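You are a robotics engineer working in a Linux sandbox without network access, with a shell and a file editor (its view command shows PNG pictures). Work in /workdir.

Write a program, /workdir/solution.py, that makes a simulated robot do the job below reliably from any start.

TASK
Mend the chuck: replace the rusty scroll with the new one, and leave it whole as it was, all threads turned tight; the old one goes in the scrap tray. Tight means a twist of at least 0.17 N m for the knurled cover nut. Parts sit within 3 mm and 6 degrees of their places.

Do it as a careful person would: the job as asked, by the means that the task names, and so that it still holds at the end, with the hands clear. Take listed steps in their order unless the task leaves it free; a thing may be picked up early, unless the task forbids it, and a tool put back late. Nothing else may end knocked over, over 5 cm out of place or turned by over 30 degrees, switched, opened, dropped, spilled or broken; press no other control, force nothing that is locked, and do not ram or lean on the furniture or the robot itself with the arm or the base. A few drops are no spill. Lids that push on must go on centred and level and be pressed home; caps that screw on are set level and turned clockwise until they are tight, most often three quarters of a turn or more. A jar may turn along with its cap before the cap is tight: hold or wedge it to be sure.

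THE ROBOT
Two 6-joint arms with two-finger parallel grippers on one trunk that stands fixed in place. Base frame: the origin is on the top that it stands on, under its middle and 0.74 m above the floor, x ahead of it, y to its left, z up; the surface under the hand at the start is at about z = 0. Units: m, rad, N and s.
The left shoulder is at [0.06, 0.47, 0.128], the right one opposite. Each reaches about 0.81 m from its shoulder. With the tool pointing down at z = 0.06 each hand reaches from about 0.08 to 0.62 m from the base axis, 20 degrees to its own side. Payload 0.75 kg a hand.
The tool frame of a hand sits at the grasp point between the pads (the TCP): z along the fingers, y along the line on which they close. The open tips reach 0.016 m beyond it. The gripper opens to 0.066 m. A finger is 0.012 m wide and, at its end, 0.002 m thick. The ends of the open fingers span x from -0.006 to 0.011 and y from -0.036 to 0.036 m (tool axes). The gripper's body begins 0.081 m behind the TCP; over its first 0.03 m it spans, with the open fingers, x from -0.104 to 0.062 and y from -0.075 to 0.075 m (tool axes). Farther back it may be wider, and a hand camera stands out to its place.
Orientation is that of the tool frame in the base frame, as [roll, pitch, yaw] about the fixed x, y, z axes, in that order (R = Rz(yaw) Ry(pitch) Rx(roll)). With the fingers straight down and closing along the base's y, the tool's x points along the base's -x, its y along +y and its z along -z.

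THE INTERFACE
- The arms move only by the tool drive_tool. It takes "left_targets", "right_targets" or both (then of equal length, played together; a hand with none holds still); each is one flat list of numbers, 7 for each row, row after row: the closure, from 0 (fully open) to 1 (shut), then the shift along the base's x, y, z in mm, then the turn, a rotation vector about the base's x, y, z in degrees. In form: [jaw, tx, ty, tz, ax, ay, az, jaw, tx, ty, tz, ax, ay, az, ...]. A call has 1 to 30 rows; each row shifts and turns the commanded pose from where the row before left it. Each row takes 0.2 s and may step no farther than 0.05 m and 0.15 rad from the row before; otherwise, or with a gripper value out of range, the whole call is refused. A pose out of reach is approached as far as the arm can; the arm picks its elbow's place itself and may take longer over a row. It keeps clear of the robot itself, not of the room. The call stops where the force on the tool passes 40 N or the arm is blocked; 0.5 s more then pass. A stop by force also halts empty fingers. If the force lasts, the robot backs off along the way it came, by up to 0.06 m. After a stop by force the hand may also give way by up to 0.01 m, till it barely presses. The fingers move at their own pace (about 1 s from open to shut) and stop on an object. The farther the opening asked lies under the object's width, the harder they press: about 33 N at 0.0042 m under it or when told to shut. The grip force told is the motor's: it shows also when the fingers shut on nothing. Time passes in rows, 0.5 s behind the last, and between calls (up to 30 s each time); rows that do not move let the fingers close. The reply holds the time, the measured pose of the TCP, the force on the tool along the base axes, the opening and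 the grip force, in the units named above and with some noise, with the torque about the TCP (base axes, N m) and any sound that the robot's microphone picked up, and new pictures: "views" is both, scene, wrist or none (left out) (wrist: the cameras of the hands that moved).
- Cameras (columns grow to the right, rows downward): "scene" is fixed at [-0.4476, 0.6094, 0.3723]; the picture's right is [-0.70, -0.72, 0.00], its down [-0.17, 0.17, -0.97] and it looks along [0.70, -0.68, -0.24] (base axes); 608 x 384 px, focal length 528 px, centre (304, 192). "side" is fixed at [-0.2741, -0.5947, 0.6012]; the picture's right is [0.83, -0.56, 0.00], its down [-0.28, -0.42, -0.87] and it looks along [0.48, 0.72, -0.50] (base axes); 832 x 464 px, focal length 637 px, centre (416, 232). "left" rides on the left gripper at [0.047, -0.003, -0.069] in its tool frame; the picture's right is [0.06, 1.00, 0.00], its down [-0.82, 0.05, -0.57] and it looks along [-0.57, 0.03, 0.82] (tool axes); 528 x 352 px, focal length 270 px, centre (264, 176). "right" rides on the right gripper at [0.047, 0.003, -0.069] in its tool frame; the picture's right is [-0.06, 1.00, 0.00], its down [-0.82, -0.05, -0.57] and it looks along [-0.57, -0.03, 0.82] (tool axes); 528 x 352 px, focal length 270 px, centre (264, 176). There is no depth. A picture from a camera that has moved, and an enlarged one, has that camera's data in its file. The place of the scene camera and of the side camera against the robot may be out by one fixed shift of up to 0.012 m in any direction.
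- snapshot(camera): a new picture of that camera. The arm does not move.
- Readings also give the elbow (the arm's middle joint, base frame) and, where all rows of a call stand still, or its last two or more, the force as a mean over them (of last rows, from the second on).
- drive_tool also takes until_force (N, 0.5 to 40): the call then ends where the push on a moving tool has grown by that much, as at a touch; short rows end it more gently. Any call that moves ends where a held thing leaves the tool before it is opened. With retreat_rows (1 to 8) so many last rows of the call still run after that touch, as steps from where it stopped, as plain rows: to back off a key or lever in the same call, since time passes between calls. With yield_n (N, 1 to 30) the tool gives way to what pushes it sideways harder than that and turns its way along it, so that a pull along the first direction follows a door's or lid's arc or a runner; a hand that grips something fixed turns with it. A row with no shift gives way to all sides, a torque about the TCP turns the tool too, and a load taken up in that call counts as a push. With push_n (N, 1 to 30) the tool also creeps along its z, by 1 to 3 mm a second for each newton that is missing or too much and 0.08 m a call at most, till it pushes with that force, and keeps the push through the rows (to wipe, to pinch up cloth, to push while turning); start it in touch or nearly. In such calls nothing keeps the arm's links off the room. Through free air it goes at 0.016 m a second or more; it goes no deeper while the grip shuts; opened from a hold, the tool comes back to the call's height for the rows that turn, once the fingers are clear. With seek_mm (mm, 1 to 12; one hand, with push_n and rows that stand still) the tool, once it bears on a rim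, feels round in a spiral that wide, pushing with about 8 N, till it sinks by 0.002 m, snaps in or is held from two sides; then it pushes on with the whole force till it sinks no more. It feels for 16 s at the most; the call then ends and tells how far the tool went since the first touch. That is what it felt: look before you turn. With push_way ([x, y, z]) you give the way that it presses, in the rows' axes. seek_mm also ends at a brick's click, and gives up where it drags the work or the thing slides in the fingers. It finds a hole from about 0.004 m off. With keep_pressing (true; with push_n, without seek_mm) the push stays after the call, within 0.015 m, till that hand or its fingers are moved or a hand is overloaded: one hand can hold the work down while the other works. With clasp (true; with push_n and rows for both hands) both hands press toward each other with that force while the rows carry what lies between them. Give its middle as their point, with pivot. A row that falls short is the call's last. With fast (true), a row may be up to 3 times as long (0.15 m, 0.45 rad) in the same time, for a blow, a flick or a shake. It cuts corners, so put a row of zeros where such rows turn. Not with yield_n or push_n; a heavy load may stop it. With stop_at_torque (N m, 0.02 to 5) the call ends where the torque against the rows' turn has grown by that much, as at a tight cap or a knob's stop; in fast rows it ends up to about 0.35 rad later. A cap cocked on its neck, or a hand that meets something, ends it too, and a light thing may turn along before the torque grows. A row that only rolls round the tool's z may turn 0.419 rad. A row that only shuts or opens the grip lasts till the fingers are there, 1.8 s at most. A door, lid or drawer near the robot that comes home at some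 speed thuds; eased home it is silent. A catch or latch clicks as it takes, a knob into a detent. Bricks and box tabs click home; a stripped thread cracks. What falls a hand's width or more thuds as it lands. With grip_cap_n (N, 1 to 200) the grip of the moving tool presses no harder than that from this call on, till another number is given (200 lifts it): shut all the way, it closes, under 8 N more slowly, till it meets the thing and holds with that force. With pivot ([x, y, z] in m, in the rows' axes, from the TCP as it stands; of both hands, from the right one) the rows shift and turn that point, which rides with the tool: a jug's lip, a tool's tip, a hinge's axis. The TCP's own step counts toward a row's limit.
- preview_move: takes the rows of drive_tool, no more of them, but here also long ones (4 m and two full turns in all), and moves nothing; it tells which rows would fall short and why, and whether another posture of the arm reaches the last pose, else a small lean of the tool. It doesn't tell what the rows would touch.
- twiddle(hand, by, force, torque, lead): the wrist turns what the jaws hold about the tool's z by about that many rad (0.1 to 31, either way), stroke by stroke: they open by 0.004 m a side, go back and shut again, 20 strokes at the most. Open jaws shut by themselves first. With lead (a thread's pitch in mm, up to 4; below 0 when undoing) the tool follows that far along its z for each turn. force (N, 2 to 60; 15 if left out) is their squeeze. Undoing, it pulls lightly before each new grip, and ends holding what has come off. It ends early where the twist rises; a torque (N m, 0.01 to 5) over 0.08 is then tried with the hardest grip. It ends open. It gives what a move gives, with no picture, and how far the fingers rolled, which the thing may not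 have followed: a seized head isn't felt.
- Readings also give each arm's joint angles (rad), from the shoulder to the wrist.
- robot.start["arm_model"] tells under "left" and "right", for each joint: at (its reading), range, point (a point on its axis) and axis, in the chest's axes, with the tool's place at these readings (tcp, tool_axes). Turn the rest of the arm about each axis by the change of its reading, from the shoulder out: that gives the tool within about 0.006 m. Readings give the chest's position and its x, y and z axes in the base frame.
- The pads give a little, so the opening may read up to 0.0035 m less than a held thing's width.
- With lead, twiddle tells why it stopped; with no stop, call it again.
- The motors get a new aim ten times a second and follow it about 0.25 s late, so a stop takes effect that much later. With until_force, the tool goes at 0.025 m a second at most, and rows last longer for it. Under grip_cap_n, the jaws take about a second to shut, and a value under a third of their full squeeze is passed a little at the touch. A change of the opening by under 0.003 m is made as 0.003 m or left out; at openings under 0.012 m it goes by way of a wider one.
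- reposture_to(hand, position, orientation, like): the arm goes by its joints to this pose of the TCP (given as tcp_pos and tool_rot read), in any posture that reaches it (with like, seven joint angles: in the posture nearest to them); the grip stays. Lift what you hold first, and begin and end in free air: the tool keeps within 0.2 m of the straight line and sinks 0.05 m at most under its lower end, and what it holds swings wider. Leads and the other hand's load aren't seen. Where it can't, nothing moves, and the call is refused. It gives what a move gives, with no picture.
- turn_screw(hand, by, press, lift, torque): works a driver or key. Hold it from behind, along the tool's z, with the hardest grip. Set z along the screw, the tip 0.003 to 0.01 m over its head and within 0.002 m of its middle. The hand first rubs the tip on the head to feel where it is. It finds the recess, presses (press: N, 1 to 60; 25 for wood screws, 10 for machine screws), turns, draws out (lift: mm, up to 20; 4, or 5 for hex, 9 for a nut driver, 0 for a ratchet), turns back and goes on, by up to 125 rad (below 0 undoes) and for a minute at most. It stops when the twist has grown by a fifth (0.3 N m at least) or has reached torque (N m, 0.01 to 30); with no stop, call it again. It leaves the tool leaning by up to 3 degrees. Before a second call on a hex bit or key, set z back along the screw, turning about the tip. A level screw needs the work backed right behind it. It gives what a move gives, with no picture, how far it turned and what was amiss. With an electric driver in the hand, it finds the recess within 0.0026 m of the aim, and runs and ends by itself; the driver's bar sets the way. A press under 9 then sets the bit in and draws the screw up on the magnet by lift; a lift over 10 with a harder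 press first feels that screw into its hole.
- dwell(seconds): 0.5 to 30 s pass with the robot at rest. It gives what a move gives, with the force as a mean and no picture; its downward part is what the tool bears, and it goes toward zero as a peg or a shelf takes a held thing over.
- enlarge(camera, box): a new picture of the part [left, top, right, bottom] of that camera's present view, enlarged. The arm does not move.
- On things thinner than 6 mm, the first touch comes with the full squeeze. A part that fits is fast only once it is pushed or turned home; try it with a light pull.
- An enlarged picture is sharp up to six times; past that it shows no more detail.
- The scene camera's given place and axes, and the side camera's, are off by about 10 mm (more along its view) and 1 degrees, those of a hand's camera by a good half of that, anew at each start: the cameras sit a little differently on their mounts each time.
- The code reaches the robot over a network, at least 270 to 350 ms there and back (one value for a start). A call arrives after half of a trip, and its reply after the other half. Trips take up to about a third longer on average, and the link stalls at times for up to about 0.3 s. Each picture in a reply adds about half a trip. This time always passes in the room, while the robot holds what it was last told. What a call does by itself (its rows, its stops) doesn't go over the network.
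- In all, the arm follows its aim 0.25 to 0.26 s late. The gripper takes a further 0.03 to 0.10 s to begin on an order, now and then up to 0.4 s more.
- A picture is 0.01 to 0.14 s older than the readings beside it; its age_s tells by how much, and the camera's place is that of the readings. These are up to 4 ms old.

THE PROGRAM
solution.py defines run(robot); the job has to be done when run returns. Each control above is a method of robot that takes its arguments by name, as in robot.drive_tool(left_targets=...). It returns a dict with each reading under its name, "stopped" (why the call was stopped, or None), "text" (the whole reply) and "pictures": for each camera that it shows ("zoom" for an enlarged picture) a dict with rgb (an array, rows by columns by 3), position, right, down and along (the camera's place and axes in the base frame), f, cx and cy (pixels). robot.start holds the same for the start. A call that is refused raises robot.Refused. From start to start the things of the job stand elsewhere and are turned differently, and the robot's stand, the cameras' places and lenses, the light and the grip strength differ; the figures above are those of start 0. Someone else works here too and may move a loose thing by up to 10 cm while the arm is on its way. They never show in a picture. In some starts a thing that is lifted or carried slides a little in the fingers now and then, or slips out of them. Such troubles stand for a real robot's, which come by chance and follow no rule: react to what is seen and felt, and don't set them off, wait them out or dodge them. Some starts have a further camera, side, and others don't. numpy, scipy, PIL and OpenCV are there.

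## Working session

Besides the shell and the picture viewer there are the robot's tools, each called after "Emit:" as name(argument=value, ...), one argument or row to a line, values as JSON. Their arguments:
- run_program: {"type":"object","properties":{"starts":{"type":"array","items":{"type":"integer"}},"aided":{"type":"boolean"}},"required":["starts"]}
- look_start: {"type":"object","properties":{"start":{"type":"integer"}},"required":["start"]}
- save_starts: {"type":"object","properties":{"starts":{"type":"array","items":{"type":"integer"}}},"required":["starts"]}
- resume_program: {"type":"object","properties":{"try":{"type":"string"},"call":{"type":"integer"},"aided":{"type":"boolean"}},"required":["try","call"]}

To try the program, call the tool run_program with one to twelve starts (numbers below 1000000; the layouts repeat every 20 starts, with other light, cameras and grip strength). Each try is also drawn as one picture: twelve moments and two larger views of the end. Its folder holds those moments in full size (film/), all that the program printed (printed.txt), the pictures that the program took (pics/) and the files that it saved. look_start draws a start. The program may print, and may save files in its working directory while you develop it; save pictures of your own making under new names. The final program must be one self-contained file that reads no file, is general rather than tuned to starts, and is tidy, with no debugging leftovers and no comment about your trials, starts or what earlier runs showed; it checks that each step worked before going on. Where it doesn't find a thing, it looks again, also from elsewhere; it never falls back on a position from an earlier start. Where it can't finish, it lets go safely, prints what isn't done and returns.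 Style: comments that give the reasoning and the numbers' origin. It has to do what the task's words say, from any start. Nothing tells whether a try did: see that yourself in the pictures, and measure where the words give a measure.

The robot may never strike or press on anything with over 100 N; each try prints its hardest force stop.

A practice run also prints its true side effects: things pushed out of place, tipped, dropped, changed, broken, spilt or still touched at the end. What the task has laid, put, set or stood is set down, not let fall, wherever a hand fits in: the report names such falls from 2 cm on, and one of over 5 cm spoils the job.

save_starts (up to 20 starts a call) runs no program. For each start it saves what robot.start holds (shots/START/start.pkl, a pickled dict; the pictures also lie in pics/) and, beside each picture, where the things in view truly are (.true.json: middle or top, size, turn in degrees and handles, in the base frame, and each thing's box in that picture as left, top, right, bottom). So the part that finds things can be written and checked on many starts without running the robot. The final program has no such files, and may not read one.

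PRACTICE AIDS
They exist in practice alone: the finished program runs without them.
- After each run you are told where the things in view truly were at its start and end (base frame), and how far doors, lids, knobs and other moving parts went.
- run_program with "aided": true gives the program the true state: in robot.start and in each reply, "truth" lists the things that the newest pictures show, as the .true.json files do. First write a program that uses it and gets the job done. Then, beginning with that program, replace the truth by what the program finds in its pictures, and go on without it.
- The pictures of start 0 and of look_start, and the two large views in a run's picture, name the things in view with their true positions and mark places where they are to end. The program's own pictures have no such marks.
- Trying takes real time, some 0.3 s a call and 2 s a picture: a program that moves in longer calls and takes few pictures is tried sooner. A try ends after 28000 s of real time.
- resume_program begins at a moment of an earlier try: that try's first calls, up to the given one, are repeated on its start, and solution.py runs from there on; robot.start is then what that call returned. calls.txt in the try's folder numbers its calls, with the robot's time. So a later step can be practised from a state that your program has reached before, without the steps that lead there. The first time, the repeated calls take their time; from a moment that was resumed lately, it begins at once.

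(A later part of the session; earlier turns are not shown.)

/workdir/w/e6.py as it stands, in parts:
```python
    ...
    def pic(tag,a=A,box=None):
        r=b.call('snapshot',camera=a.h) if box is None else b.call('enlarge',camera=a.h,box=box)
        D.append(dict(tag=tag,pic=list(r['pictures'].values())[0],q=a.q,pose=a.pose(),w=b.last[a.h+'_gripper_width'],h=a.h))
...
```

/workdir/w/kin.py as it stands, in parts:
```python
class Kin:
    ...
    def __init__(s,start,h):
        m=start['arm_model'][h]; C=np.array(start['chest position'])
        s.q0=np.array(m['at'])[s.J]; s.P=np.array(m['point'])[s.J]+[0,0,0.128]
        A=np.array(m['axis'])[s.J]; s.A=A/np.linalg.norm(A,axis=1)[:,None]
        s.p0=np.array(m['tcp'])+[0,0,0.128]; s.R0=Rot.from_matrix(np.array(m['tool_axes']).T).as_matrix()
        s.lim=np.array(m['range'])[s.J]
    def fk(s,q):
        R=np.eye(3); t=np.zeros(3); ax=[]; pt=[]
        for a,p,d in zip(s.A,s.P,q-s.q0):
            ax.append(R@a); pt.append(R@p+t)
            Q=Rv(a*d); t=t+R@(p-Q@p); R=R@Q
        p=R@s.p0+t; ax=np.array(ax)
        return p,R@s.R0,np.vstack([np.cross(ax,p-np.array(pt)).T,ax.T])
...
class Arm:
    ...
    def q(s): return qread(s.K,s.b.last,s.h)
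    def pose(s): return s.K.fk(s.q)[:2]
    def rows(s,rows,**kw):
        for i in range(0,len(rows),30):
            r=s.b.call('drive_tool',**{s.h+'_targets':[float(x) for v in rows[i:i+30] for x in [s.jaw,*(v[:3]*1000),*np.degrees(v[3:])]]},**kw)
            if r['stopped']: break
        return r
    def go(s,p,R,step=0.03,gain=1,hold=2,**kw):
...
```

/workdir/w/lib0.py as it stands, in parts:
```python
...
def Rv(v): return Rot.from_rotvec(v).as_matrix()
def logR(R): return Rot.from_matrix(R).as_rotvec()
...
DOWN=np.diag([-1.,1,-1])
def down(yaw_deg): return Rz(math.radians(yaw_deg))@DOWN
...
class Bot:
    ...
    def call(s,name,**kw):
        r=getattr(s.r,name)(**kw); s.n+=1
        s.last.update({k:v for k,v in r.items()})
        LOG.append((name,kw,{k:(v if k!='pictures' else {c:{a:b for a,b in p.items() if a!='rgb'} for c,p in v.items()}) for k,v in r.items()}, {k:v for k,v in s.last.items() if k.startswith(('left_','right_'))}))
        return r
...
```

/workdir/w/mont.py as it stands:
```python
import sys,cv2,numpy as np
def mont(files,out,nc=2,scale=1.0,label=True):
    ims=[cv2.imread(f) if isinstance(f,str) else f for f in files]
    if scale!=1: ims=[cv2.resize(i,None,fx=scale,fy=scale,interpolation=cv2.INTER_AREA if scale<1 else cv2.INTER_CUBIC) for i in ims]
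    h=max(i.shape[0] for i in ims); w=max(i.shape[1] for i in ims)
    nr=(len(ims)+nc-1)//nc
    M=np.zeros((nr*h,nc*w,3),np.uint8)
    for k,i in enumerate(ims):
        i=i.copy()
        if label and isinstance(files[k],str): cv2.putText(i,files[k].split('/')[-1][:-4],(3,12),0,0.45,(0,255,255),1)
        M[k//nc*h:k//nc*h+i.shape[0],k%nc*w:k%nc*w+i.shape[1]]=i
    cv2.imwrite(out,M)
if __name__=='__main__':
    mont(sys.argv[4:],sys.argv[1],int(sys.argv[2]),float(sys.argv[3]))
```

View /workdir/w/a.png

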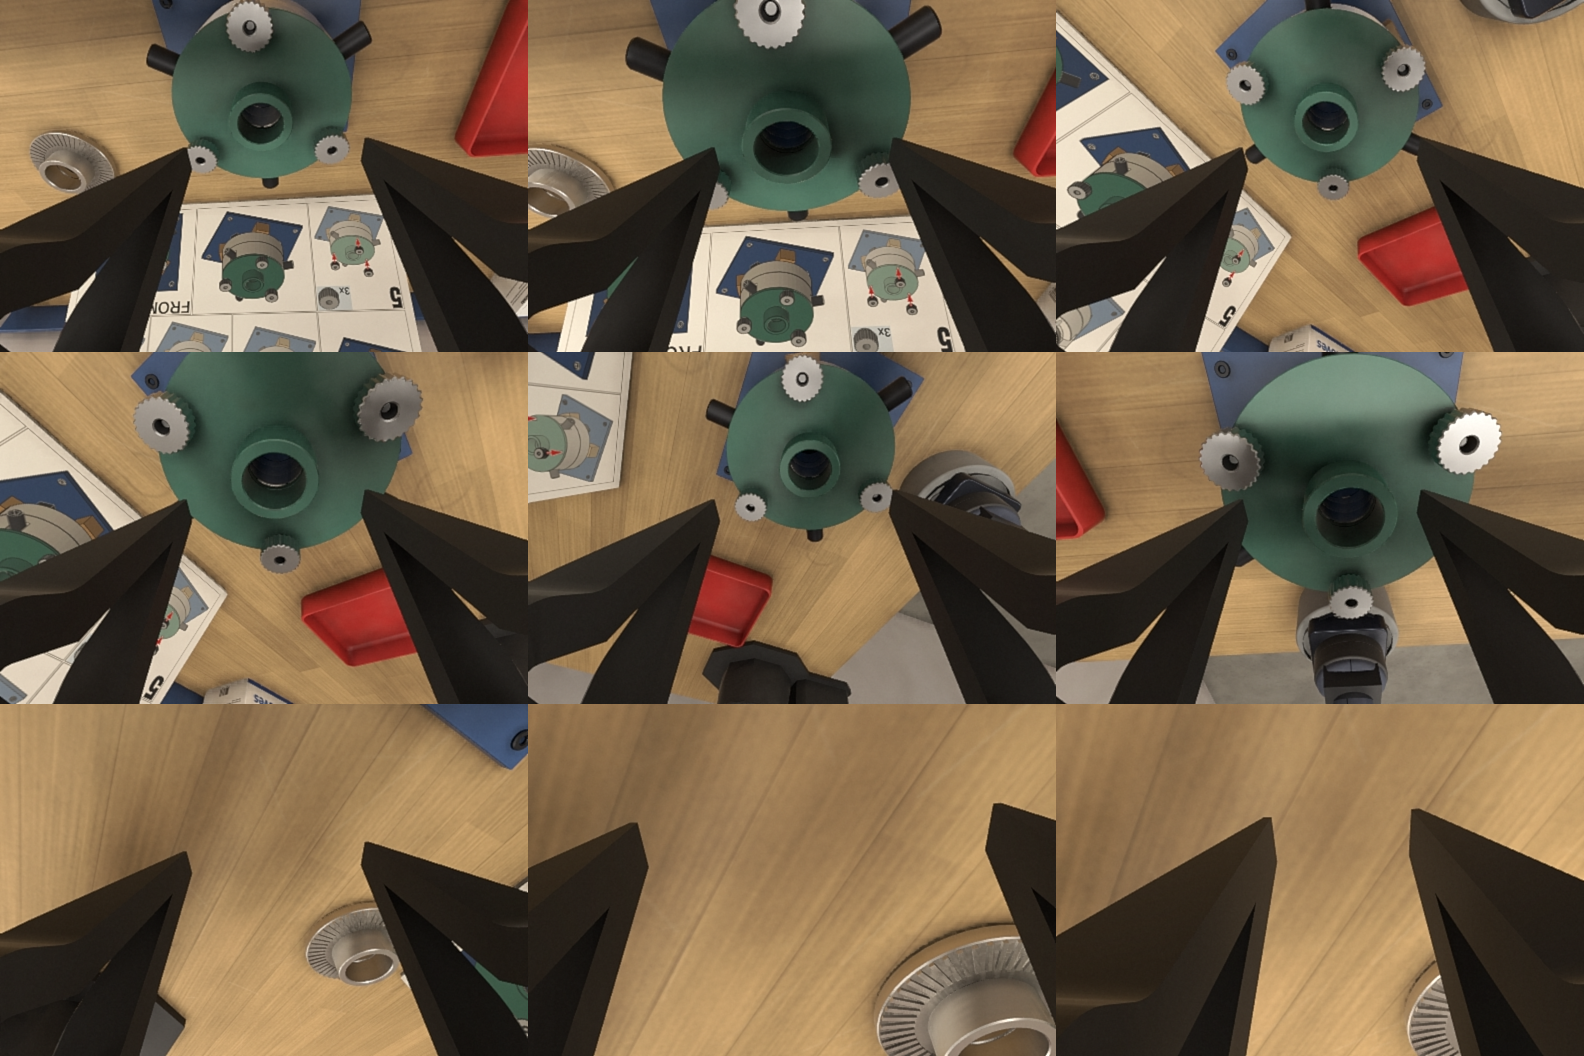

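```bash
cd /workdir; cat > w/vis0.py <<'E'
from scipy.optimize import least_squares
class View:
    def __init__(s,pic):
        s.rgb=np.ascontiguousarray(pic['rgb']); s.img=cv2.GaussianBlur(s.rgb.astype(np.float32),(0,0),0.7)
        s.f=pic['f']; s.pp=np.array([pic['cx'],pic['cy']])-0.5
        s.c=np.array(pic['position'],float); s.R=Rot.from_matrix(np.array([pic['right'],pic['down'],pic['along']]).T).as_matrix()
        s.h,s.w=s.rgb.shape[:2]; s.mask=np.zeros((s.h,s.w),np.uint8)
    def proj(s,P,c=None,R=None):
        X=(P-(s.c if c is None else c))@(s.R if R is None else R)
        return s.f*X[...,:2]/np.maximum(X[...,2:],1e-4)+s.pp
    def ray(s,uv):
        uv=np.asarray(uv,float); d=np.concatenate([(uv-s.pp)/s.f,np.ones(uv.shape[:-1]+(1,))],-1); return d@s.R.T
    def onz(s,uv,z):
        d=s.ray(uv); return s.c+d*((z-s.c[2])/d[...,2:])
    def sample(s,uv,img=None):
        return cv2.remap(s.img if img is None else img,uv[...,0].astype(np.float32),uv[...,1].astype(np.float32),cv2.INTER_LINEAR,borderMode=cv2.BORDER_REPLICATE)
    def edges(s,P,T,L,thr=4):
        uv=s.proj(P); t=s.proj(P+1e-4*T)-uv; t/=np.linalg.norm(t,axis=1,keepdims=True)+1e-12; n=np.c_[t[:,1],-t[:,0]]
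        k=np.arange(-L-1,L+1.01,0.5); g=uv[:,None]+k[None,:,None]*n[:,None]
        pr=sum(s.sample(g+a*t[:,None]) for a in (-1,0,1))/3
        d=np.linalg.norm(pr[:,2:]-pr[:,:-2],axis=2); kk=k[1:-1]
        pk=(d[:,1:-1]>=d[:,2:])&(d[:,1:-1]>d[:,:-2])
        sc=np.sqrt(d[:,1:-1])*pk*np.exp(-0.5*(kk[1:-1]/(0.8*L))**2)
        i=sc.argmax(1)+1; r=np.arange(len(P)); a,b,c=d[r,i-1],d[r,i],d[r,i+1]
        off=kk[i]+0.25*(a-c)/np.minimum(a-2*b+c,-1e-6)
        ins=(uv[:,0]>2)&(uv[:,0]<s.w-3)&(uv[:,1]>2)&(uv[:,1]<s.h-3)
        iu=np.clip(uv.round().astype(int),0,[s.w-1,s.h-1]); ins&=s.mask[iu[:,1],iu[:,0]]==0
        ok=ins&(b>thr)&(sc.max(1)>0)
        return uv+off[:,None]*n,n,ok,b
def circ(c,r,n,a0=0,a1=2*np.pi):
    a=np.linspace(a0,a1,n,endpoint=False)+(a1-a0)/n/2; u=np.c_[np.cos(a),np.sin(a),0*a]
    return np.array(c)+r*u,np.c_[-u[:,1],u[:,0],0*a]
def seg(a,b,n):
    a=np.array(a,float);b=np.array(b,float); t=(np.arange(n)+.5)[:,None]/n
    return a+(b-a)*t,np.tile((b-a)/np.linalg.norm(b-a),(n,1))
def hidden(c,P,cyls):
    h=np.zeros(len(P),bool); d=c-P
    for (x,y,r,z0,z1) in cyls:
        t0=np.clip((z0-P[:,2])/d[:,2],0,1); t1=np.clip((z1-P[:,2])/d[:,2],0,1)
        w=np.array([x,y])-P[:,:2]; t=np.clip((w*d[:,:2]).sum(1)/((d[:,:2]**2).sum(1)+1e-12),t0,t1)
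        h|=(t1>t0+1e-6)&(np.linalg.norm(w-t[:,None]*d[:,:2],axis=1)<r)
    return h
def draw(v,P,col=(0,255,0),im=None,k=1):
    if im is None: im=cv2.resize(v.rgb[...,::-1],None,fx=k,fy=k,interpolation=cv2.INTER_CUBIC)
    for u in (P if P.shape[1]==2 else v.proj(P)):
        if abs(u).max()<5000: cv2.circle(im,tuple(((u+.5)*k-.5).round().astype(int).tolist()),0 if k==1 else 1,col,-1)
    return im
E
cat > w/cal1.py <<'E'
import sys; sys.path.insert(0,'w')
from mont import mont
for f in ('lib0','kin','vis0'): exec(open(f'w/{f}.py').read())
D=pickle.load(open('runs/009_start0/data.pkl','rb'))
C=np.array([0.17,0,0])
G=dict(rc=0.0625,zc=0.092,rho=0.0185,rhi=0.013,zh=0.112,rn=0.0555,zn=0.108,rnh=0.0032,pl=0.075,zp=0.008)
def nuts(G): return [C+G['rn']*np.array([np.cos(a),np.sin(a),0]) for a in np.radians([60,180,300])]
def model(G):
    M=[circ(C+[0,0,G['zc']],G['rc'],120),circ(C+[0,0,G['zh']],G['rho'],40),circ(C+[0,0,G['zh']],G['rhi'],40)]
    M+=[circ(n+[0,0,G['zn']],G['rnh'],12) for n in nuts(G)]
    a=G['pl']; q=[C+[a*x,a*y,G['zp']] for x,y in((1,1),(-1,1),(-1,-1),(1,-1))]
    M+=[seg(q[i],q[(i+1)%4],25) for i in range(4)]
    return np.vstack([m[0] for m in M]),np.vstack([m[1] for m in M]),np.concatenate([[i]*len(m[0]) for i,m in enumerate(M)])
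def vis(v,P,ids):
    cy=[(n[0],n[1],0.013,0.092,0.1075) for n in nuts(G)]+[(C[0],C[1],0.019,0.092,0.1115),(C[0],C[1],0.064,0.03,0.0915)]
    return ~hidden(v.c,P,cy)
def fmask(v):
    cv2.fillPoly(v.mask,[np.array([[191,143],[196,168],[133,352],[0,352],[0,222]]),np.array([[362,133],[357,158],[440,352],[528,352],[528,185]])],1)
def fitpose(v,Ls,sel=None):
    P,T,ids=model(G)
    for L in Ls:
        e,n,ok,_=v.edges(P,T,L); ok&=vis(v,P,ids)
        if sel is not None: ok&=np.isin(ids,sel)
        c0,R0=v.c.copy(),v.R.copy()
        f=lambda x:((v.proj(P[ok],c0+x[:3],Rv(x[3:])@R0)-e[ok])*n[ok]).sum(1)
        x=least_squares(f,np.zeros(6),loss='cauchy',f_scale=max(0.4,L/5),x_scale=[1e-3]*3+[1e-2]*3).x
        v.c=c0+x[:3]; v.R=Rv(x[3:])@R0
    return e,n,ok,f(x)
if __name__=='__main__':
    ims=[]
    for d in D[:4]:
        v=View(d['pic']); fmask(v); P,T,ids=model(G); ims.append(draw(v,P[vis(v,P,ids)]))
    mont(ims,'w/a.png',2)
E
python3 w/cal1.py
```

```text
(no output)
```

View /workdir/w/a.png

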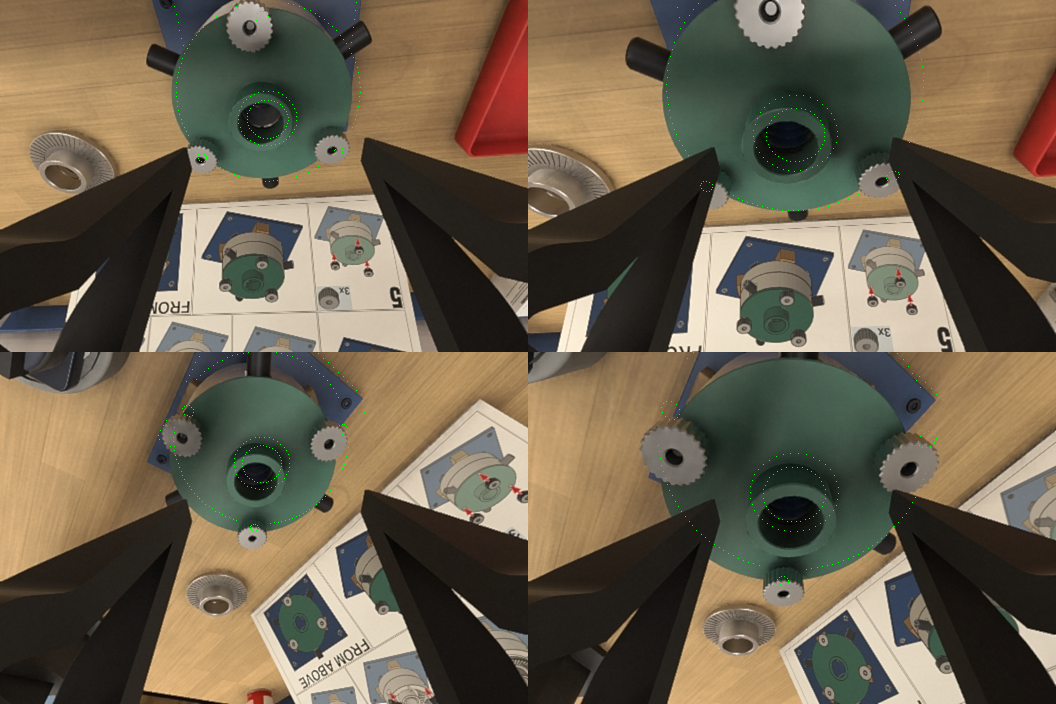

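```bash
cd /workdir; cat > w/cal2.py <<'E'
exec(open('w/cal1.py').read().split("if __name__")[0])
def green(v):
    f=v.img+8; return np.clip((f[...,1]-f[...,0])/(f[...,1]+f[...,0]),-0.02,0.08)*1000
def coarse(v):
    g=green(v); img=v.img; v.img=np.dstack([g,g*0,g*0]).astype(np.float32)
    for L in (25,20,12,6):
        P,T,ids=model(G); e,n,ok,_=v.edges(P,T,L,15); ok&=vis(v,P,ids)&(ids==0)
        c0,R0=v.c.copy(),v.R.copy()
        f=lambda x:((v.proj(P[ok],c0+x[:3],R0)-e[ok])*n[ok]).sum(1)
        v.c=c0+least_squares(f,np.zeros(3),loss='cauchy',f_scale=L/5,x_scale=1e-3).x
    v.img=img
    # nut holes: darkest blob near prediction
    pts=[];obs=[]
    gr=v.img.mean(2); dog=cv2.GaussianBlur(gr,(0,0),7)-cv2.GaussianBlur(gr,(0,0),2.5)
    for nn in nuts(G):
        P=nn+[0,0,G['zn']]; u=v.proj(P).round().astype(int)
        if 10<u[0]<517 and 4<u[1]<340 and not v.mask[u[1],u[0]]:
            y0=max(u[1]-14,0); w=dog[y0:u[1]+15,u[0]-14:u[0]+15]; i=np.unravel_index(w.argmax(),w.shape); pts.append(P); obs.append([u[0]-14+i[1],y0+i[0]])
    P,T,ids=model(G); c0,R0=v.c.copy(),v.R.copy()
    if pts:
      f=lambda x:np.r_[((v.proj(P[ok],c0+x[:3],Rv(x[3:])@R0)-e[ok])*n[ok]).sum(1),2*(v.proj(np.array(pts),c0+x[:3],Rv(x[3:])@R0)-obs).ravel(),x[3:]*30]
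      x=least_squares(f,np.zeros(6),loss='cauchy',f_scale=2,x_scale=[1e-3]*3+[1e-2]*3).x; v.c=c0+x[:3]; v.R=Rv(x[3:])@R0
if __name__=='__main__':
    ims=[];V=[]
    for d in D[:10]:
        v=View(d['pic']); fmask(v); coarse(v); fitpose(v,(4,3,2),[0,2,3,4,5]); V.append(v)
    for d,v in list(zip(D,V))[:4]:
        P,T,ids=model(G); ims.append(draw(v,P[vis(v,P,ids)],k=2)[:480,200:900])
    mont(ims,'w/a.png',2)
    v=V[2]; print(v.onz([[149,110],[363,50]],0.008)-C); v=V[4]; print(v.onz([[160,51],[387,108]],0.008)-C)
E
python3 w/cal2.py
```

```text
[[-0.0729 -0.0844  0.008 ]
 [ 0.0767  0.0828  0.008 ]]
[[ 0.0738 -0.0839  0.008 ]
 [-0.0749  0.0867  0.008 ]]
```

View /workdir/w/a.png

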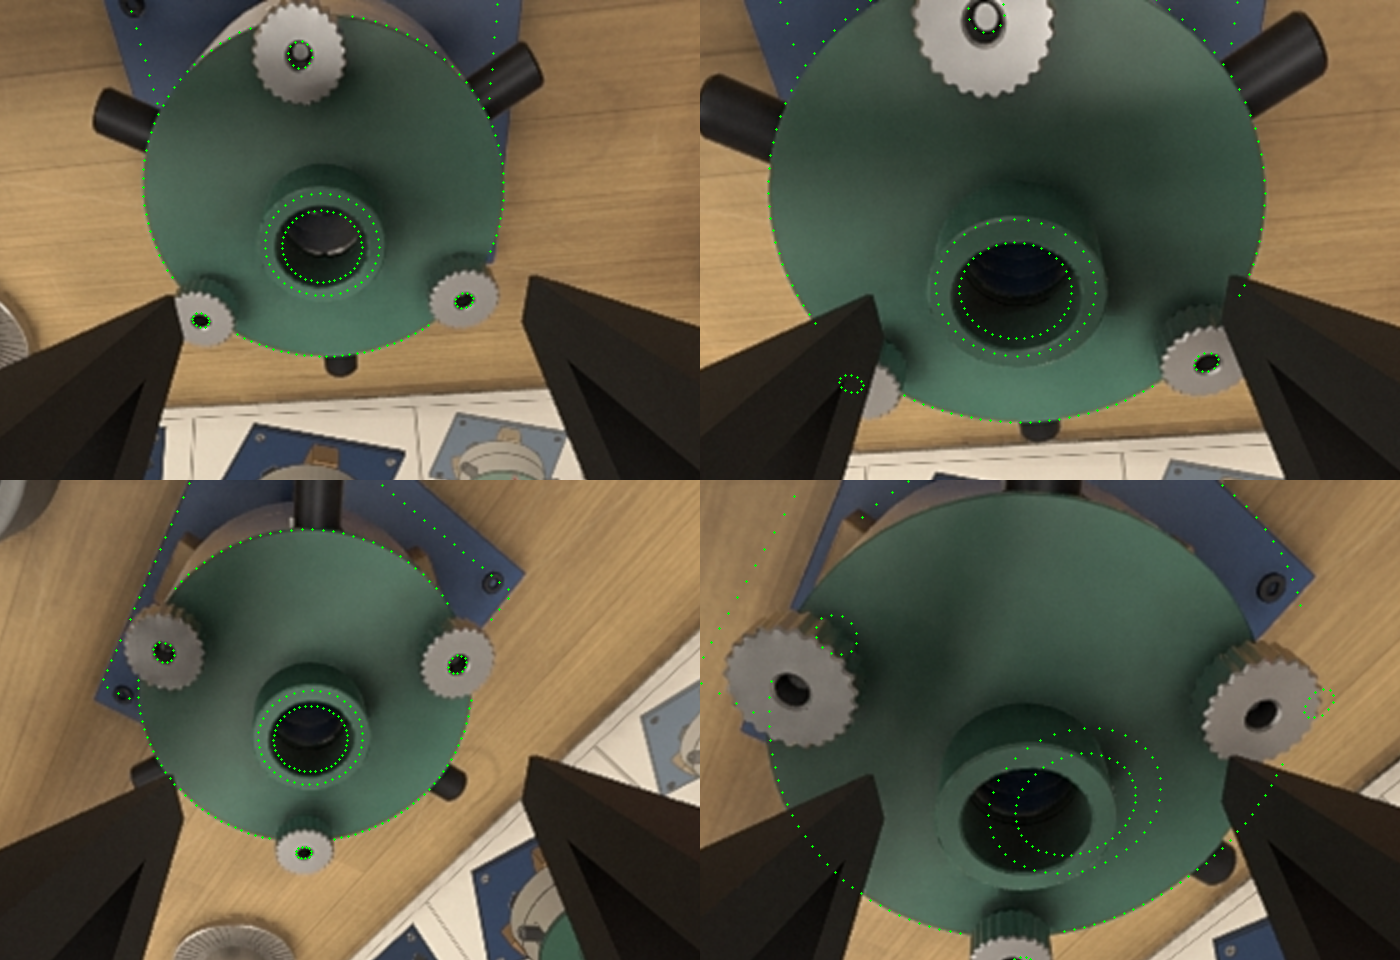

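```bash
cd /workdir; sed -i 's/rho=0.0185,rhi=0.013/rho=0.0205,rhi=0.015/; s/pl=0.075,zp/pl=0.075,pw=0.085,zp/; s/\[a\*x,a\*y,G/[a*x,G["pw"]*y,G/; s/C\[1\],0.019,/C[1],0.0205,/' w/cal1.py; cat > w/cal3.py <<'E'
exec(open('w/cal2.py').read().split("if __name__=='__main__'")[0])
V=[]
for i,d in enumerate(D[:34]):
    v=View(d['pic']); fmask(v); c0,R0=v.c.copy(),v.R.copy()
    if d['tag'].startswith('lo') or i>10: v.c=v.c+dc; v.R=dR@v.R; fitpose(v,(8,6),[0,2,6,7,8,9])
    else: coarse(v)
    fitpose(v,(4,3,2),[0,2,3,4,5]); fitpose(v,(3,2)); V.append(v); dc=v.c-c0; dR=v.R@R0.T
keys=['rho','rhi','zh','zn','rnh','pl','pw','zp','rc']
W=V[:11]
for it in range(3):
    P,T,ids=model(G); O=[]
    for v in W:
        e,n,ok,_=v.edges(P,T,2); ok&=vis(v,P,ids); O.append((e[ok],n[ok],ok))
    def f(x):
        g=dict(G); g.update({k:G[k]+a for k,a in zip(keys,x)}); P=model(g)[0]; y=x[len(keys):].reshape(-1,6)
        return np.concatenate([((v.proj(P[ok],v.c+z[:3],Rv(z[3:])@v.R)-e)*n).sum(1) for v,z,(e,n,ok) in zip(W,y,O)])
    s=least_squares(f,np.zeros(len(keys)+6*len(W)),loss='cauchy',f_scale=0.3,x_scale=1e-3); x=s.x
    G.update({k:G[k]+a for k,a in zip(keys,x)})
    for v,z in zip(W,x[len(keys):].reshape(-1,6)): v.c=v.c+z[:3]; v.R=Rv(z[3:])@v.R
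    print({k:round(float(G[k])*1000,2) for k in keys},np.median(abs(s.fun)))
for v,d in zip(V,D):
    e,n,ok,r=fitpose(v,(3,2,2)); v0=View(d['pic'])
    d['true']=(v.c,v.R)
    print(d['tag'],ok.sum(),'%.2f'%np.median(abs(r)),((v.c-v0.c)*1000).round(1),np.degrees(logR(v.R@v0.R.T)).round(2))
pickle.dump([{k:x for k,x in d.items() if k!='pic'} for d in D[:34]],open('w/poses0.pkl','wb'))
E
python3 w/cal3.py
```

```text
{'rho': 20.83, 'rhi': 14.96, 'zh': 112.1, 'zn': 107.93, 'rnh': 3.29, 'pl': 75.37, 'pw': 85.49, 'zp': 6.61, 'rc': 62.47} 0.174547173182648
{'rho': 20.84, 'rhi': 14.96, 'zh': 112.1, 'zn': 107.91, 'rnh': 3.29, 'pl': 75.39, 'pw': 85.51, 'zp': 6.54, 'rc': 62.47} 0.17312350829705303
{'rho': 20.84, 'rhi': 14.96, 'zh': 112.1, 'zn': 107.91, 'rnh': 3.3, 'pl': 75.39, 'pw': 85.51, 'zp': 6.54, 'rc': 62.47} 0.1732897616624179
hi0 222 0.21 [-15.4   8.6  -3. ] [-0.18 -4.28 -2.48]
lo0 183 0.20 [-15.3   8.1  -2.9] [-0.49 -4.24 -2.06]
hi-50 240 0.13 [-13.2  15.4  -0.8] [ 0.42 -4.04 -2.92]
lo-50 200 0.22 [-13.8  14.1  -1.1] [ 0.22 -4.15 -1.55]
hi60 237 0.16 [-10.6   2.1  -0.4] [-0.73 -4.98 -2.4 ]
lo60 179 0.16 [-9.7  1.  -0.4] [-0.7  -4.76 -1.61]
hi120 235 0.14 [-1.8  2.6  4.2] [-0.66 -5.26 -2.46]
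lo120 169 0.15 [-1.7  2.8  3.8] [-0.41 -5.17 -1.72]
hi180 133 0.60 [-41.4  19.4  -0.3] [ -1.42 -13.17   0.91]
lo180 45 0.64 [-49.3  27.4   1. ] [ -3.93 -17.63   2.14]
bl0_1 167 0.13 [-15.3   8.3  -3. ] [-0.39 -4.39 -1.91]
bl0_-1 161 0.15 [-15.3   7.9  -2.7] [-0.33 -4.37 -1.85]
bl0_1 169 0.15 [-15.2   8.   -3.1] [-0.36 -4.34 -2.  ]
bl0_-1 163 0.13 [-14.9   8.   -3. ] [-0.38 -4.29 -1.86]
bl1_1 161 0.14 [-15.2   7.6  -2.9] [-0.34 -4.33 -1.64]
bl1_-1 161 0.14 [-15.3   8.   -2.7] [-0.32 -4.22 -1.97]
bl1_1 162 0.16 [-15.1   7.7  -2.9] [-0.29 -4.38 -1.74]
bl1_-1 161 0.16 [-15.    8.4  -2.9] [-0.39 -4.32 -2.01]
bl2_1 164 0.15 [-15.2   8.1  -3. ] [-0.34 -4.31 -1.81]
bl2_-1 164 0.17 [-15.    8.2  -2.9] [-0.41 -4.27 -1.96]
bl2_1 164 0.16 [-15.1   8.6  -3. ] [-0.44 -4.35 -2.1 ]
bl2_-1 164 0.13 [-15.2   7.8  -2.8] [-0.28 -4.27 -1.98]
bl3_1 166 0.15 [-15.1   8.   -2.7] [-0.28 -4.28 -1.96]
bl3_-1 163 0.17 [-15.3   8.1  -3. ] [-0.38 -4.35 -1.89]
bl3_1 167 0.16 [-15.    7.9  -2.9] [-0.33 -4.25 -1.99]
bl3_-1 165 0.16 [-15.2   8.1  -3. ] [-0.36 -4.31 -1.9 ]
bl4_1 161 0.13 [-15.3   8.1  -3.2] [-0.45 -4.35 -1.94]
bl4_-1 165 0.19 [-15.1   8.2  -3.1] [-0.36 -4.29 -2.09]
bl4_1 165 0.16 [-15.1   8.3  -2.9] [-0.4  -4.35 -1.98]
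bl4_-1 165 0.16 [-15.2   8.1  -2.9] [-0.34 -4.32 -1.86]
bl5_1 164 0.15 [-15.1   8.2  -2.9] [-0.38 -4.33 -1.8 ]
bl5_-1 163 0.16 [-15.2   8.4  -2.9] [-0.46 -4.38 -2.07]
bl5_1 165 0.19 [-15.3   8.   -2.7] [-0.34 -4.33 -1.95]
bl5_-1 164 0.13 [-15.3   8.3  -3. ] [-0.43 -4.32 -1.9 ]
```

```bash
cd /workdir; cat > w/e7.py <<'E'
def run(robot):
    b=Bot(robot)
    A=Arm(b,'right'); Lf=Arm(b,'left'); D=[]
    def pic(tag,a=A,box=None):
        r=b.call('snapshot',camera=a.h) if box is None else b.call('enlarge',camera=a.h,box=box)
        D.append(dict(tag=tag,pic=list(r['pictures'].values())[0],q=a.q,pose=a.pose(),w=b.last[a.h+'_gripper_width'],h=a.h))
    c=np.array([t for t in robot.start['truth'] if t['name']=='green back cover'][0]['centre'])*[1,1,0]
    Lf.go(np.array([0.22,0.35,0.28]),DOWN,gain=0)
    A.go(c+[0,0,.27],DOWN,gain=0)
    def at(dx,dy,z,yaw,tilt=(0,0,0),back=0.03):
        u=np.array([np.cos(np.radians(yaw)),np.sin(np.radians(yaw)),0])
        A.go(c-back*u+[dx,dy,z],Rv(np.radians(tilt))@down(yaw),gain=0); pic(f'{dx}_{dy}_{z}_{yaw}')
    for yaw in (0,-50,40,80,120,160,200,235): at(0,0,.21,yaw)
    at(0,0,.21,160); at(0,0,.28,90); at(0,0,.16,90,back=0.015)
    at(0,-0.05,.2,90);at(0,-0.12,.2,90);at(0,-0.2,.25,90,(-20,0,0));at(0,-0.1,.33,90);at(0,-0.08,.15,90)
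    at(-0.08,-0.08,.2,45);at(0.08,-0.08,.22,135);at(-0.1,-0.2,.25,60,(-15,0,0));at(0.1,-0.2,.28,115,(-15,0,0))
    at(0,-0.04,.2,90,(15,0,0));at(0,0.04,.2,90,(-15,0,0));at(0.04,0,.2,90,(0,15,0));at(-0.04,0,.2,90,(0,-15,0))
    at(0,0,.21,60)
    A.go(c+[-0.05,-0.17,.17],down(0),gain=0)
    A.go(c+[-0.08,-0.12,.10],down(-60),gain=0)
    for j in (0,0.3,0.6,0.8):
        A.jaw=j; A.rows([np.zeros(6)]*2); pic(f'f{j}')
        pic(f'fz{j}',box=[132,88,396,264])
    pickle.dump((D,robot.start),open('data.pkl','wb'))
E
cat w/lib0.py w/kin.py w/e7.py > solution.py
```

```text
(no output)
```

Emit:
run_program(
  starts=[0,28,37],
  aided=true,
)

```text
start 0: the program ran to its end; ended at 111 s after 66 calls; force stops 0; side effects: none; picture: runs/010_start0/film.png
truly, at the start (base frame, m): new scroll middle [0.262, -0.243, 0.016], turned 164.0 degrees; green back cover middle [0.17, 0.0, 0.1], turned -90.0 degrees; bevel pinion middle [0.226, 0.0, 0.077], turned 89.0 degrees; bevel pinion middle [0.142, 0.049, 0.077], turned -150.0 degrees; bevel pinion middle [0.142, -0.049, 0.077], turned 151.0 degrees; knurled cover nut middle [0.198, -0.048, 0.1], turned -90.0 degrees; knurled cover nut middle [0.198, 0.048, 0.1], turned -90.0 degrees; knurled cover nut middle [0.114, 0.0, 0.1], turned -90.0 degrees; scrap top [0.2, 0.28, 0.004], turned -90.0 degrees; leaflet middle [0.44, -0.061, 0.133], turned -91.0 degrees; scrap tray middle [0.2, 0.28, 0.016], turned -90.0 degrees
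truly, at the end (base frame, m): new scroll middle [0.262, -0.243, 0.016], turned 164.0 degrees; green back cover middle [0.17, 0.0, 0.1], turned -90.0 degrees; bevel pinion middle [0.226, 0.0, 0.077], turned 89.0 degrees; bevel pinion middle [0.142, 0.049, 0.077], turned -150.0 degrees; bevel pinion middle [0.142, -0.049, 0.077], turned 151.0 degrees; knurled cover nut middle [0.198, -0.048, 0.1], turned -90.0 degrees; knurled cover nut middle [0.198, 0.048, 0.1], turned -90.0 degrees; knurled cover nut middle [0.114, 0.0, 0.1], turned -90.0 degrees; scrap top [0.2, 0.28, 0.004], turned -90.0 degrees; scrap tray middle [0.2, 0.28, 0.016], turned -90.0 degrees; leaflet middle [0.44, -0.061, 0.133], turned -91.0 degrees; box of nitrile gloves middle [0.53, 0.48, 0.033], turned -85.0 degrees

start 28: the program ran to its end; ended at 119 s after 66 calls; force stops 0; side effects: none; picture: runs/010_start28/film.png
truly, at the start (base frame, m): new scroll middle [0.258, -0.315, 0.016], turned -37.0 degrees; green back cover middle [0.17, -0.05, 0.1], turned -90.0 degrees; bevel pinion middle [0.226, -0.05, 0.077], turned 89.0 degrees; bevel pinion middle [0.142, -0.001, 0.077], turned -150.0 degrees; bevel pinion middle [0.142, -0.099, 0.077], turned 151.0 degrees; knurled cover nut middle [0.198, -0.098, 0.1], turned -90.0 degrees; knurled cover nut middle [0.198, -0.002, 0.1], turned -90.0 degrees; knurled cover nut middle [0.115, -0.05, 0.1], turned -90.0 degrees; scrap top [0.2, 0.23, 0.004], turned -90.0 degrees; leaflet middle [0.46, 0.001, 0.133], turned -82.0 degrees; scrap tray middle [0.2, 0.23, 0.016], turned -90.0 degrees
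truly, at the end (base frame, m): new scroll middle [0.258, -0.315, 0.016], turned -37.0 degrees; green back cover middle [0.17, -0.05, 0.1], turned -90.0 degrees; bevel pinion middle [0.226, -0.05, 0.077], turned 89.0 degrees; bevel pinion middle [0.142, -0.001, 0.077], turned -150.0 degrees; bevel pinion middle [0.142, -0.099, 0.077], turned 151.0 degrees; knurled cover nut middle [0.198, -0.098, 0.1], turned -90.0 degrees; knurled cover nut middle [0.198, -0.002, 0.1], turned -90.0 degrees; knurled cover nut middle [0.115, -0.05, 0.1], turned -90.0 degrees; scrap top [0.2, 0.23, 0.004], turned -90.0 degrees; scrap tray middle [0.2, 0.23, 0.016], turned -90.0 degrees; leaflet middle [0.46, 0.001, 0.133], turned -82.0 degrees; box of nitrile gloves middle [0.53, 0.43, 0.033], turned -85.0 degrees

start 37: the program ran to its end; ended at 111 s after 66 calls; force stops 0; side effects: none; picture: runs/010_start37/film.png
truly, at the start (base frame, m): new scroll middle [0.094, -0.259, 0.016], turned 82.0 degrees; green back cover middle [0.17, -0.1, 0.1], turned -90.0 degrees; bevel pinion middle [0.226, -0.1, 0.077], turned 89.0 degrees; bevel pinion middle [0.142, -0.051, 0.077], turned -150.0 degrees; bevel pinion middle [0.142, -0.149, 0.077], turned 151.0 degrees; knurled cover nut middle [0.198, -0.148, 0.1], turned -90.0 degrees; knurled cover nut middle [0.198, -0.052, 0.1], turned -90.0 degrees; knurled cover nut middle [0.114, -0.1, 0.1], turned -90.0 degrees; scrap top [0.2, 0.18, 0.004], turned -90.0 degrees; box of nitrile gloves middle [0.53, 0.38, 0.033], turned -85.0 degrees; leaflet middle [0.447, -0.114, 0.133], turned -93.0 degrees; scrap tray middle [0.2, 0.18, 0.016], turned -90.0 degrees
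truly, at the end (base frame, m): new scroll middle [0.094, -0.259, 0.016], turned 82.0 degrees; green back cover middle [0.17, -0.1, 0.1], turned -90.0 degrees; bevel pinion middle [0.226, -0.1, 0.077], turned 89.0 degrees; bevel pinion middle [0.142, -0.051, 0.077], turned -150.0 degrees; bevel pinion middle [0.142, -0.149, 0.077], turned 151.0 degrees; knurled cover nut middle [0.198, -0.148, 0.1], turned -90.0 degrees; knurled cover nut middle [0.198, -0.052, 0.1], turned -90.0 degrees; knurled cover nut middle [0.114, -0.1, 0.1], turned -90.0 degrees; scrap top [0.2, 0.18, 0.004], turned -90.0 degrees; scrap tray middle [0.2, 0.18, 0.016], turned -90.0 degrees; leaflet middle [0.447, -0.114, 0.133], turned -93.0 degrees; box of nitrile gloves middle [0.53, 0.38, 0.033], turned -85.0 degrees
```

```bash
cd /workdir; sed -i 's/^G=dict.*/G=dict(rc=0.0625,zc=0.092,rho=0.0209,rhi=0.015,zh=0.112,rn=0.0555,zn=0.108,rnh=0.0033,pl=0.075,pw=0.085,zp=0.008)/' w/cal1.py; cat > w/cal4.py <<'E'
exec(open('w/cal2.py').read().split("if __name__=='__main__'")[0])
def fmask(v):
    cv2.fillPoly(v.mask,[np.array([[205,125],[210,168],[150,352],[0,352],[0,200]]),np.array([[335,120],[330,158],[415,352],[528,352],[528,170]])],1)
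    v.mask&=cv2.dilate((v.img.max(2)<55).astype(np.uint8),np.ones((7,7)))
def coarse2(v):
    m=(green(v)>25).astype(np.uint8); m=cv2.morphologyEx(m,cv2.MORPH_OPEN,np.ones((3,3)))
    n,lab,st,ce=cv2.connectedComponentsWithStats(m); u=v.proj(C+[0,0,.092])
    k=max(range(1,n),key=lambda i:st[i,4]*np.exp(-np.sum((ce[i]-u)**2)/5000))
    h=cv2.convexHull(np.argwhere(lab==k)[:,::-1].astype(np.int32))[:,0].astype(float)
    for _ in range(2):
        P=v.onz(h,0.092)[:,:2]
        x=least_squares(lambda x:np.linalg.norm(P-x[:2],axis=1)-x[2],np.r_[P.mean(0),.0625],loss='cauchy',f_scale=0.001).x
        v.c=C+[0,0,.092]+(v.c-np.r_[x[:2],.092])*0.0625/x[2]
def prop(K,q,th,Xm):
    dq=th[:6].copy(); p,R,J=K.fk(q)
    tau=np.array([J[2,1],J[2,2],J[2,4]]); dq[[1,2,4]]+=th[15:18]*tau/0.4
    p,R,_=K.fk(q+dq)
    Rb=Rv(np.r_[th[18:20],0]); p=Rb@p; R=Rb@R
    p=p+R@Rv(th[20:23])@np.zeros(3)
    return p+R@(Xm[0]+th[6:9])+th[12:15],R@Rv(th[9:12])@Xm[1]
def fitmodel(K,obs,Xm,sig):
    def f(x):
        th=x*sig; r=[x]
        for q,c,R in obs:
            a,B=prop(K,q,th,Xm); w=logR(R@B.T); lever=C+[0,0,.1]-c
            r+=[(c-a+np.cross(w,lever))/0.0003,w/0.003]
        return np.concatenate(r)
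    s=least_squares(f,np.zeros(len(sig))); return s.x*sig,s.fun[len(sig):].reshape(-1,6)*([.3]*3+[.172]*3)
SIG=np.r_[[0.05]*6,[0.005]*3,[0.01]*3,[0.01]*3,[0.03]*3,[1e-6]*2,[1e-6]*3]
if __name__=='__main__':
  for s,cy in ((0,0),(28,-.05),(37,-.1)):
    D,st=pickle.load(open(f'runs/010_start{s}/data.pkl','rb')); C=np.array([.17,cy,0]); K=Kin(st,'right')
    v=View(D[0]['pic']); p,R=D[0]['pose']; Xm=(R.T@(v.c-p),R.T@v.R); obs=[]; th=np.zeros(len(SIG)); out=[]
    for d in D[:25]:
        v=View(d['pic']); fmask(v); v.c,v.R=prop(K,d['q'],th,Xm); coarse2(v)
        if not obs: fitpose(v,(4,),[0,1,2]); coarse(v); fitpose(v,(4,3),[0,1,2,3,4,5]); fitpose(v,(8,5))
        e,n,ok,r=fitpose(v,(6,4,3,2,2))
        if np.median(abs(r))<0.3: obs.append((d['q'],v.c,v.R)); th,res=fitmodel(K,obs,Xm,SIG); out.append((d['tag'],d['q'],v.c,v.R))
        else: print('bad',d['tag'],np.median(abs(r)))
    pickle.dump((out,Xm),open(f'w/obs{s}.pkl','wb'))
    print(s,'dq',np.degrees(th[:6]).round(2),'mount',(th[6:9]*1000).round(1),np.degrees(th[9:12]).round(2),'base',(th[12:15]*1000).round(1),'k',np.degrees(th[15:18]).round(2)); print(res.std(0))
    if s==0:
        for o,r in zip(out,res): print(o[0],r.round(2))
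E
python3 w/cal4.py
```

```text
bad 0_0_0.21_-50 0.582387515286962
bad 0_0_0.21_40 0.5798303657114606
bad 0_0_0.21_120 0.5845251269727292
bad 0_0_0.21_200 0.774110496739485
bad 0_0_0.28_90 0.5070125489263951
bad 0_-0.12_0.2_90 0.35576354922201336
bad 0_-0.08_0.15_90 0.373141645335803
bad 0.08_-0.08_0.22_135 0.6577202807614033
0 dq [ 1.49  0.29  0.25 -4.6  -0.66  3.33] mount [10.  -2.3 -5.8] [0.53 0.21 0.16] base [-3.8  6.3 -6.1] k [ 0.16  0.88 -1.94]
[0.4781 0.9886 0.7459 0.4893 0.0956 0.0719]
0_0_0.21_0 [-0.53 -0.62 -0.08 -0.02  0.21 -0.08]
0_0_0.21_80 [-0.07 -0.6   0.25 -0.28 -0.    0.1 ]
0_0_0.21_160 [ 0.23 -0.1   0.05 -0.24 -0.09 -0.04]
0_0_0.21_235 [ 0.12  0.49 -0.16 -0.21 -0.11 -0.03]
0_0_0.21_160 [ 0.08 -0.16 -0.12 -0.33 -0.15  0.1 ]
0_0_0.16_90 [-0.03 -0.88  0.08 -0.43  0.02  0.04]
0_-0.05_0.2_90 [-0.05 -0.22 -0.12  0.02 -0.02  0.03]
0_-0.2_0.25_90 [-0.22 -0.55  1.59  1.63 -0.02  0.04]
0_-0.1_0.33_90 [ 0.58  1.72  0.55  0.62 -0.1  -0.01]
-0.08_-0.08_0.2_45 [ 0.41  0.53 -0.35 -0.02 -0.02  0.02]
-0.1_-0.2_0.25_60 [ 1.28  2.22 -1.65 -0.06  0.14  0.08]
0.1_-0.2_0.28_115 [-0.93  1.27 -1.72  0.32 -0.07 -0.13]
0_-0.04_0.2_90 [ 0.17  0.43  0.6  -0.21 -0.1  -0.02]
0_0.04_0.2_90 [-0.57 -1.84  0.35 -0.48  0.09 -0.15]
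0.04_0_0.2_90 [-0.24 -0.89  0.4  -0.29  0.04 -0.04]
-0.04_0_0.2_90 [-0.   -0.39  0.16 -0.26  0.13  0.08]
0_0_0.21_60 [-0.21 -0.41  0.17 -0.21  0.01 -0.01]
bad 0_0_0.21_-50 0.6192753896388661
bad 0_0_0.21_40 0.4921208664912733
bad 0_0_0.21_160 0.4914635571628786
bad 0_0_0.21_200 0.7145895771358123
bad 0_0_0.28_90 0.7824999626730005
bad 0_-0.12_0.2_90 0.3557356087090041
bad 0_-0.08_0.15_90 0.3607711160263337
bad 0.1_-0.2_0.28_115 0.3263563614949052
bad -0.04_0_0.2_90 0.4747514099452955
28 dq [ 0.83  0.32  0.93 -2.23 -2.44 -1.01] mount [-3.2  4.3  0.3] [ 0.59  0.07 -0.09] base [-9.   2.9 -1.8] k [ 0.14  1.17 -2.29]
[0.348  0.889  0.5691 0.4509 0.1241 0.0705]
bad 0_0_0.21_-50 0.9358801349604934
bad 0_0_0.21_40 0.47832946696812567
bad 0_0_0.21_80 0.6723154173726584
bad 0_0_0.21_160 0.6314528911498998
bad 0_0_0.21_235 0.5312923609899748
bad 0_0_0.28_90 0.5087765073811348
bad 0_-0.12_0.2_90 0.398026065192898
bad 0_-0.1_0.33_90 0.6887344367083137
bad 0_-0.08_0.15_90 0.43891564549933043
bad -0.08_-0.08_0.2_45 0.31800728658466587
bad 0.08_-0.08_0.22_135 0.6900077725201922
bad 0.1_-0.2_0.28_115 0.3514393516583382
bad 0_0_0.21_60 0.5861705753640001
37 dq [-0.42 -1.31  2.08  1.44 -0.68 -0.6 ] mount [-6.9  2.3  5.3] [ 0.31  0.51 -0.05] base [ 1.2  3.  -0.2] k [-0.68  1.15 -1.58]
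[0.4113 0.7685 0.8691 0.3678 0.1356 0.1345]
```

```bash
cd /workdir; cat > /tmp/a.py <<'E'
exec(open('w/cal4.py').read().split("\nif __name__=='__main__'")[0])
s,cy=37,-.1
D,st=pickle.load(open(f'runs/010_start{s}/data.pkl','rb')); C=np.array([.17,cy,0]); K=Kin(st,'right')
out,Xm=pickle.load(open(f'w/obs{s}.pkl','rb')); th,res=fitmodel(K,[o[1:] for o in out],Xm,SIG)
ims=[]
for i in (1,3,9,12,13,15):
    d=D[i]; v=View(d['pic']); fmask(v); v.c,v.R=prop(K,d['q'],th,Xm); P,T,ids=model(G); im=draw(v,P[vis(v,P,ids)],(0,0,255)); coarse2(v)
    e,n,ok,r=fitpose(v,(6,4,3,2,2)); ims.append(draw(v,P[vis(v,P,ids)],im=im)); print(d['tag'],np.median(abs(r)))
mont(ims,'w/a.png',3)
E
python3 /tmp/a.py
```

```text
0_0_0.21_-50 0.7004949908249722
0_0_0.21_80 0.7151887276623601
0_0_0.28_90 0.2343181076603868
0_-0.12_0.2_90 0.37876875166464086
0_-0.2_0.25_90 0.24018209870293875
0_-0.08_0.15_90 0.44089442135090445
```

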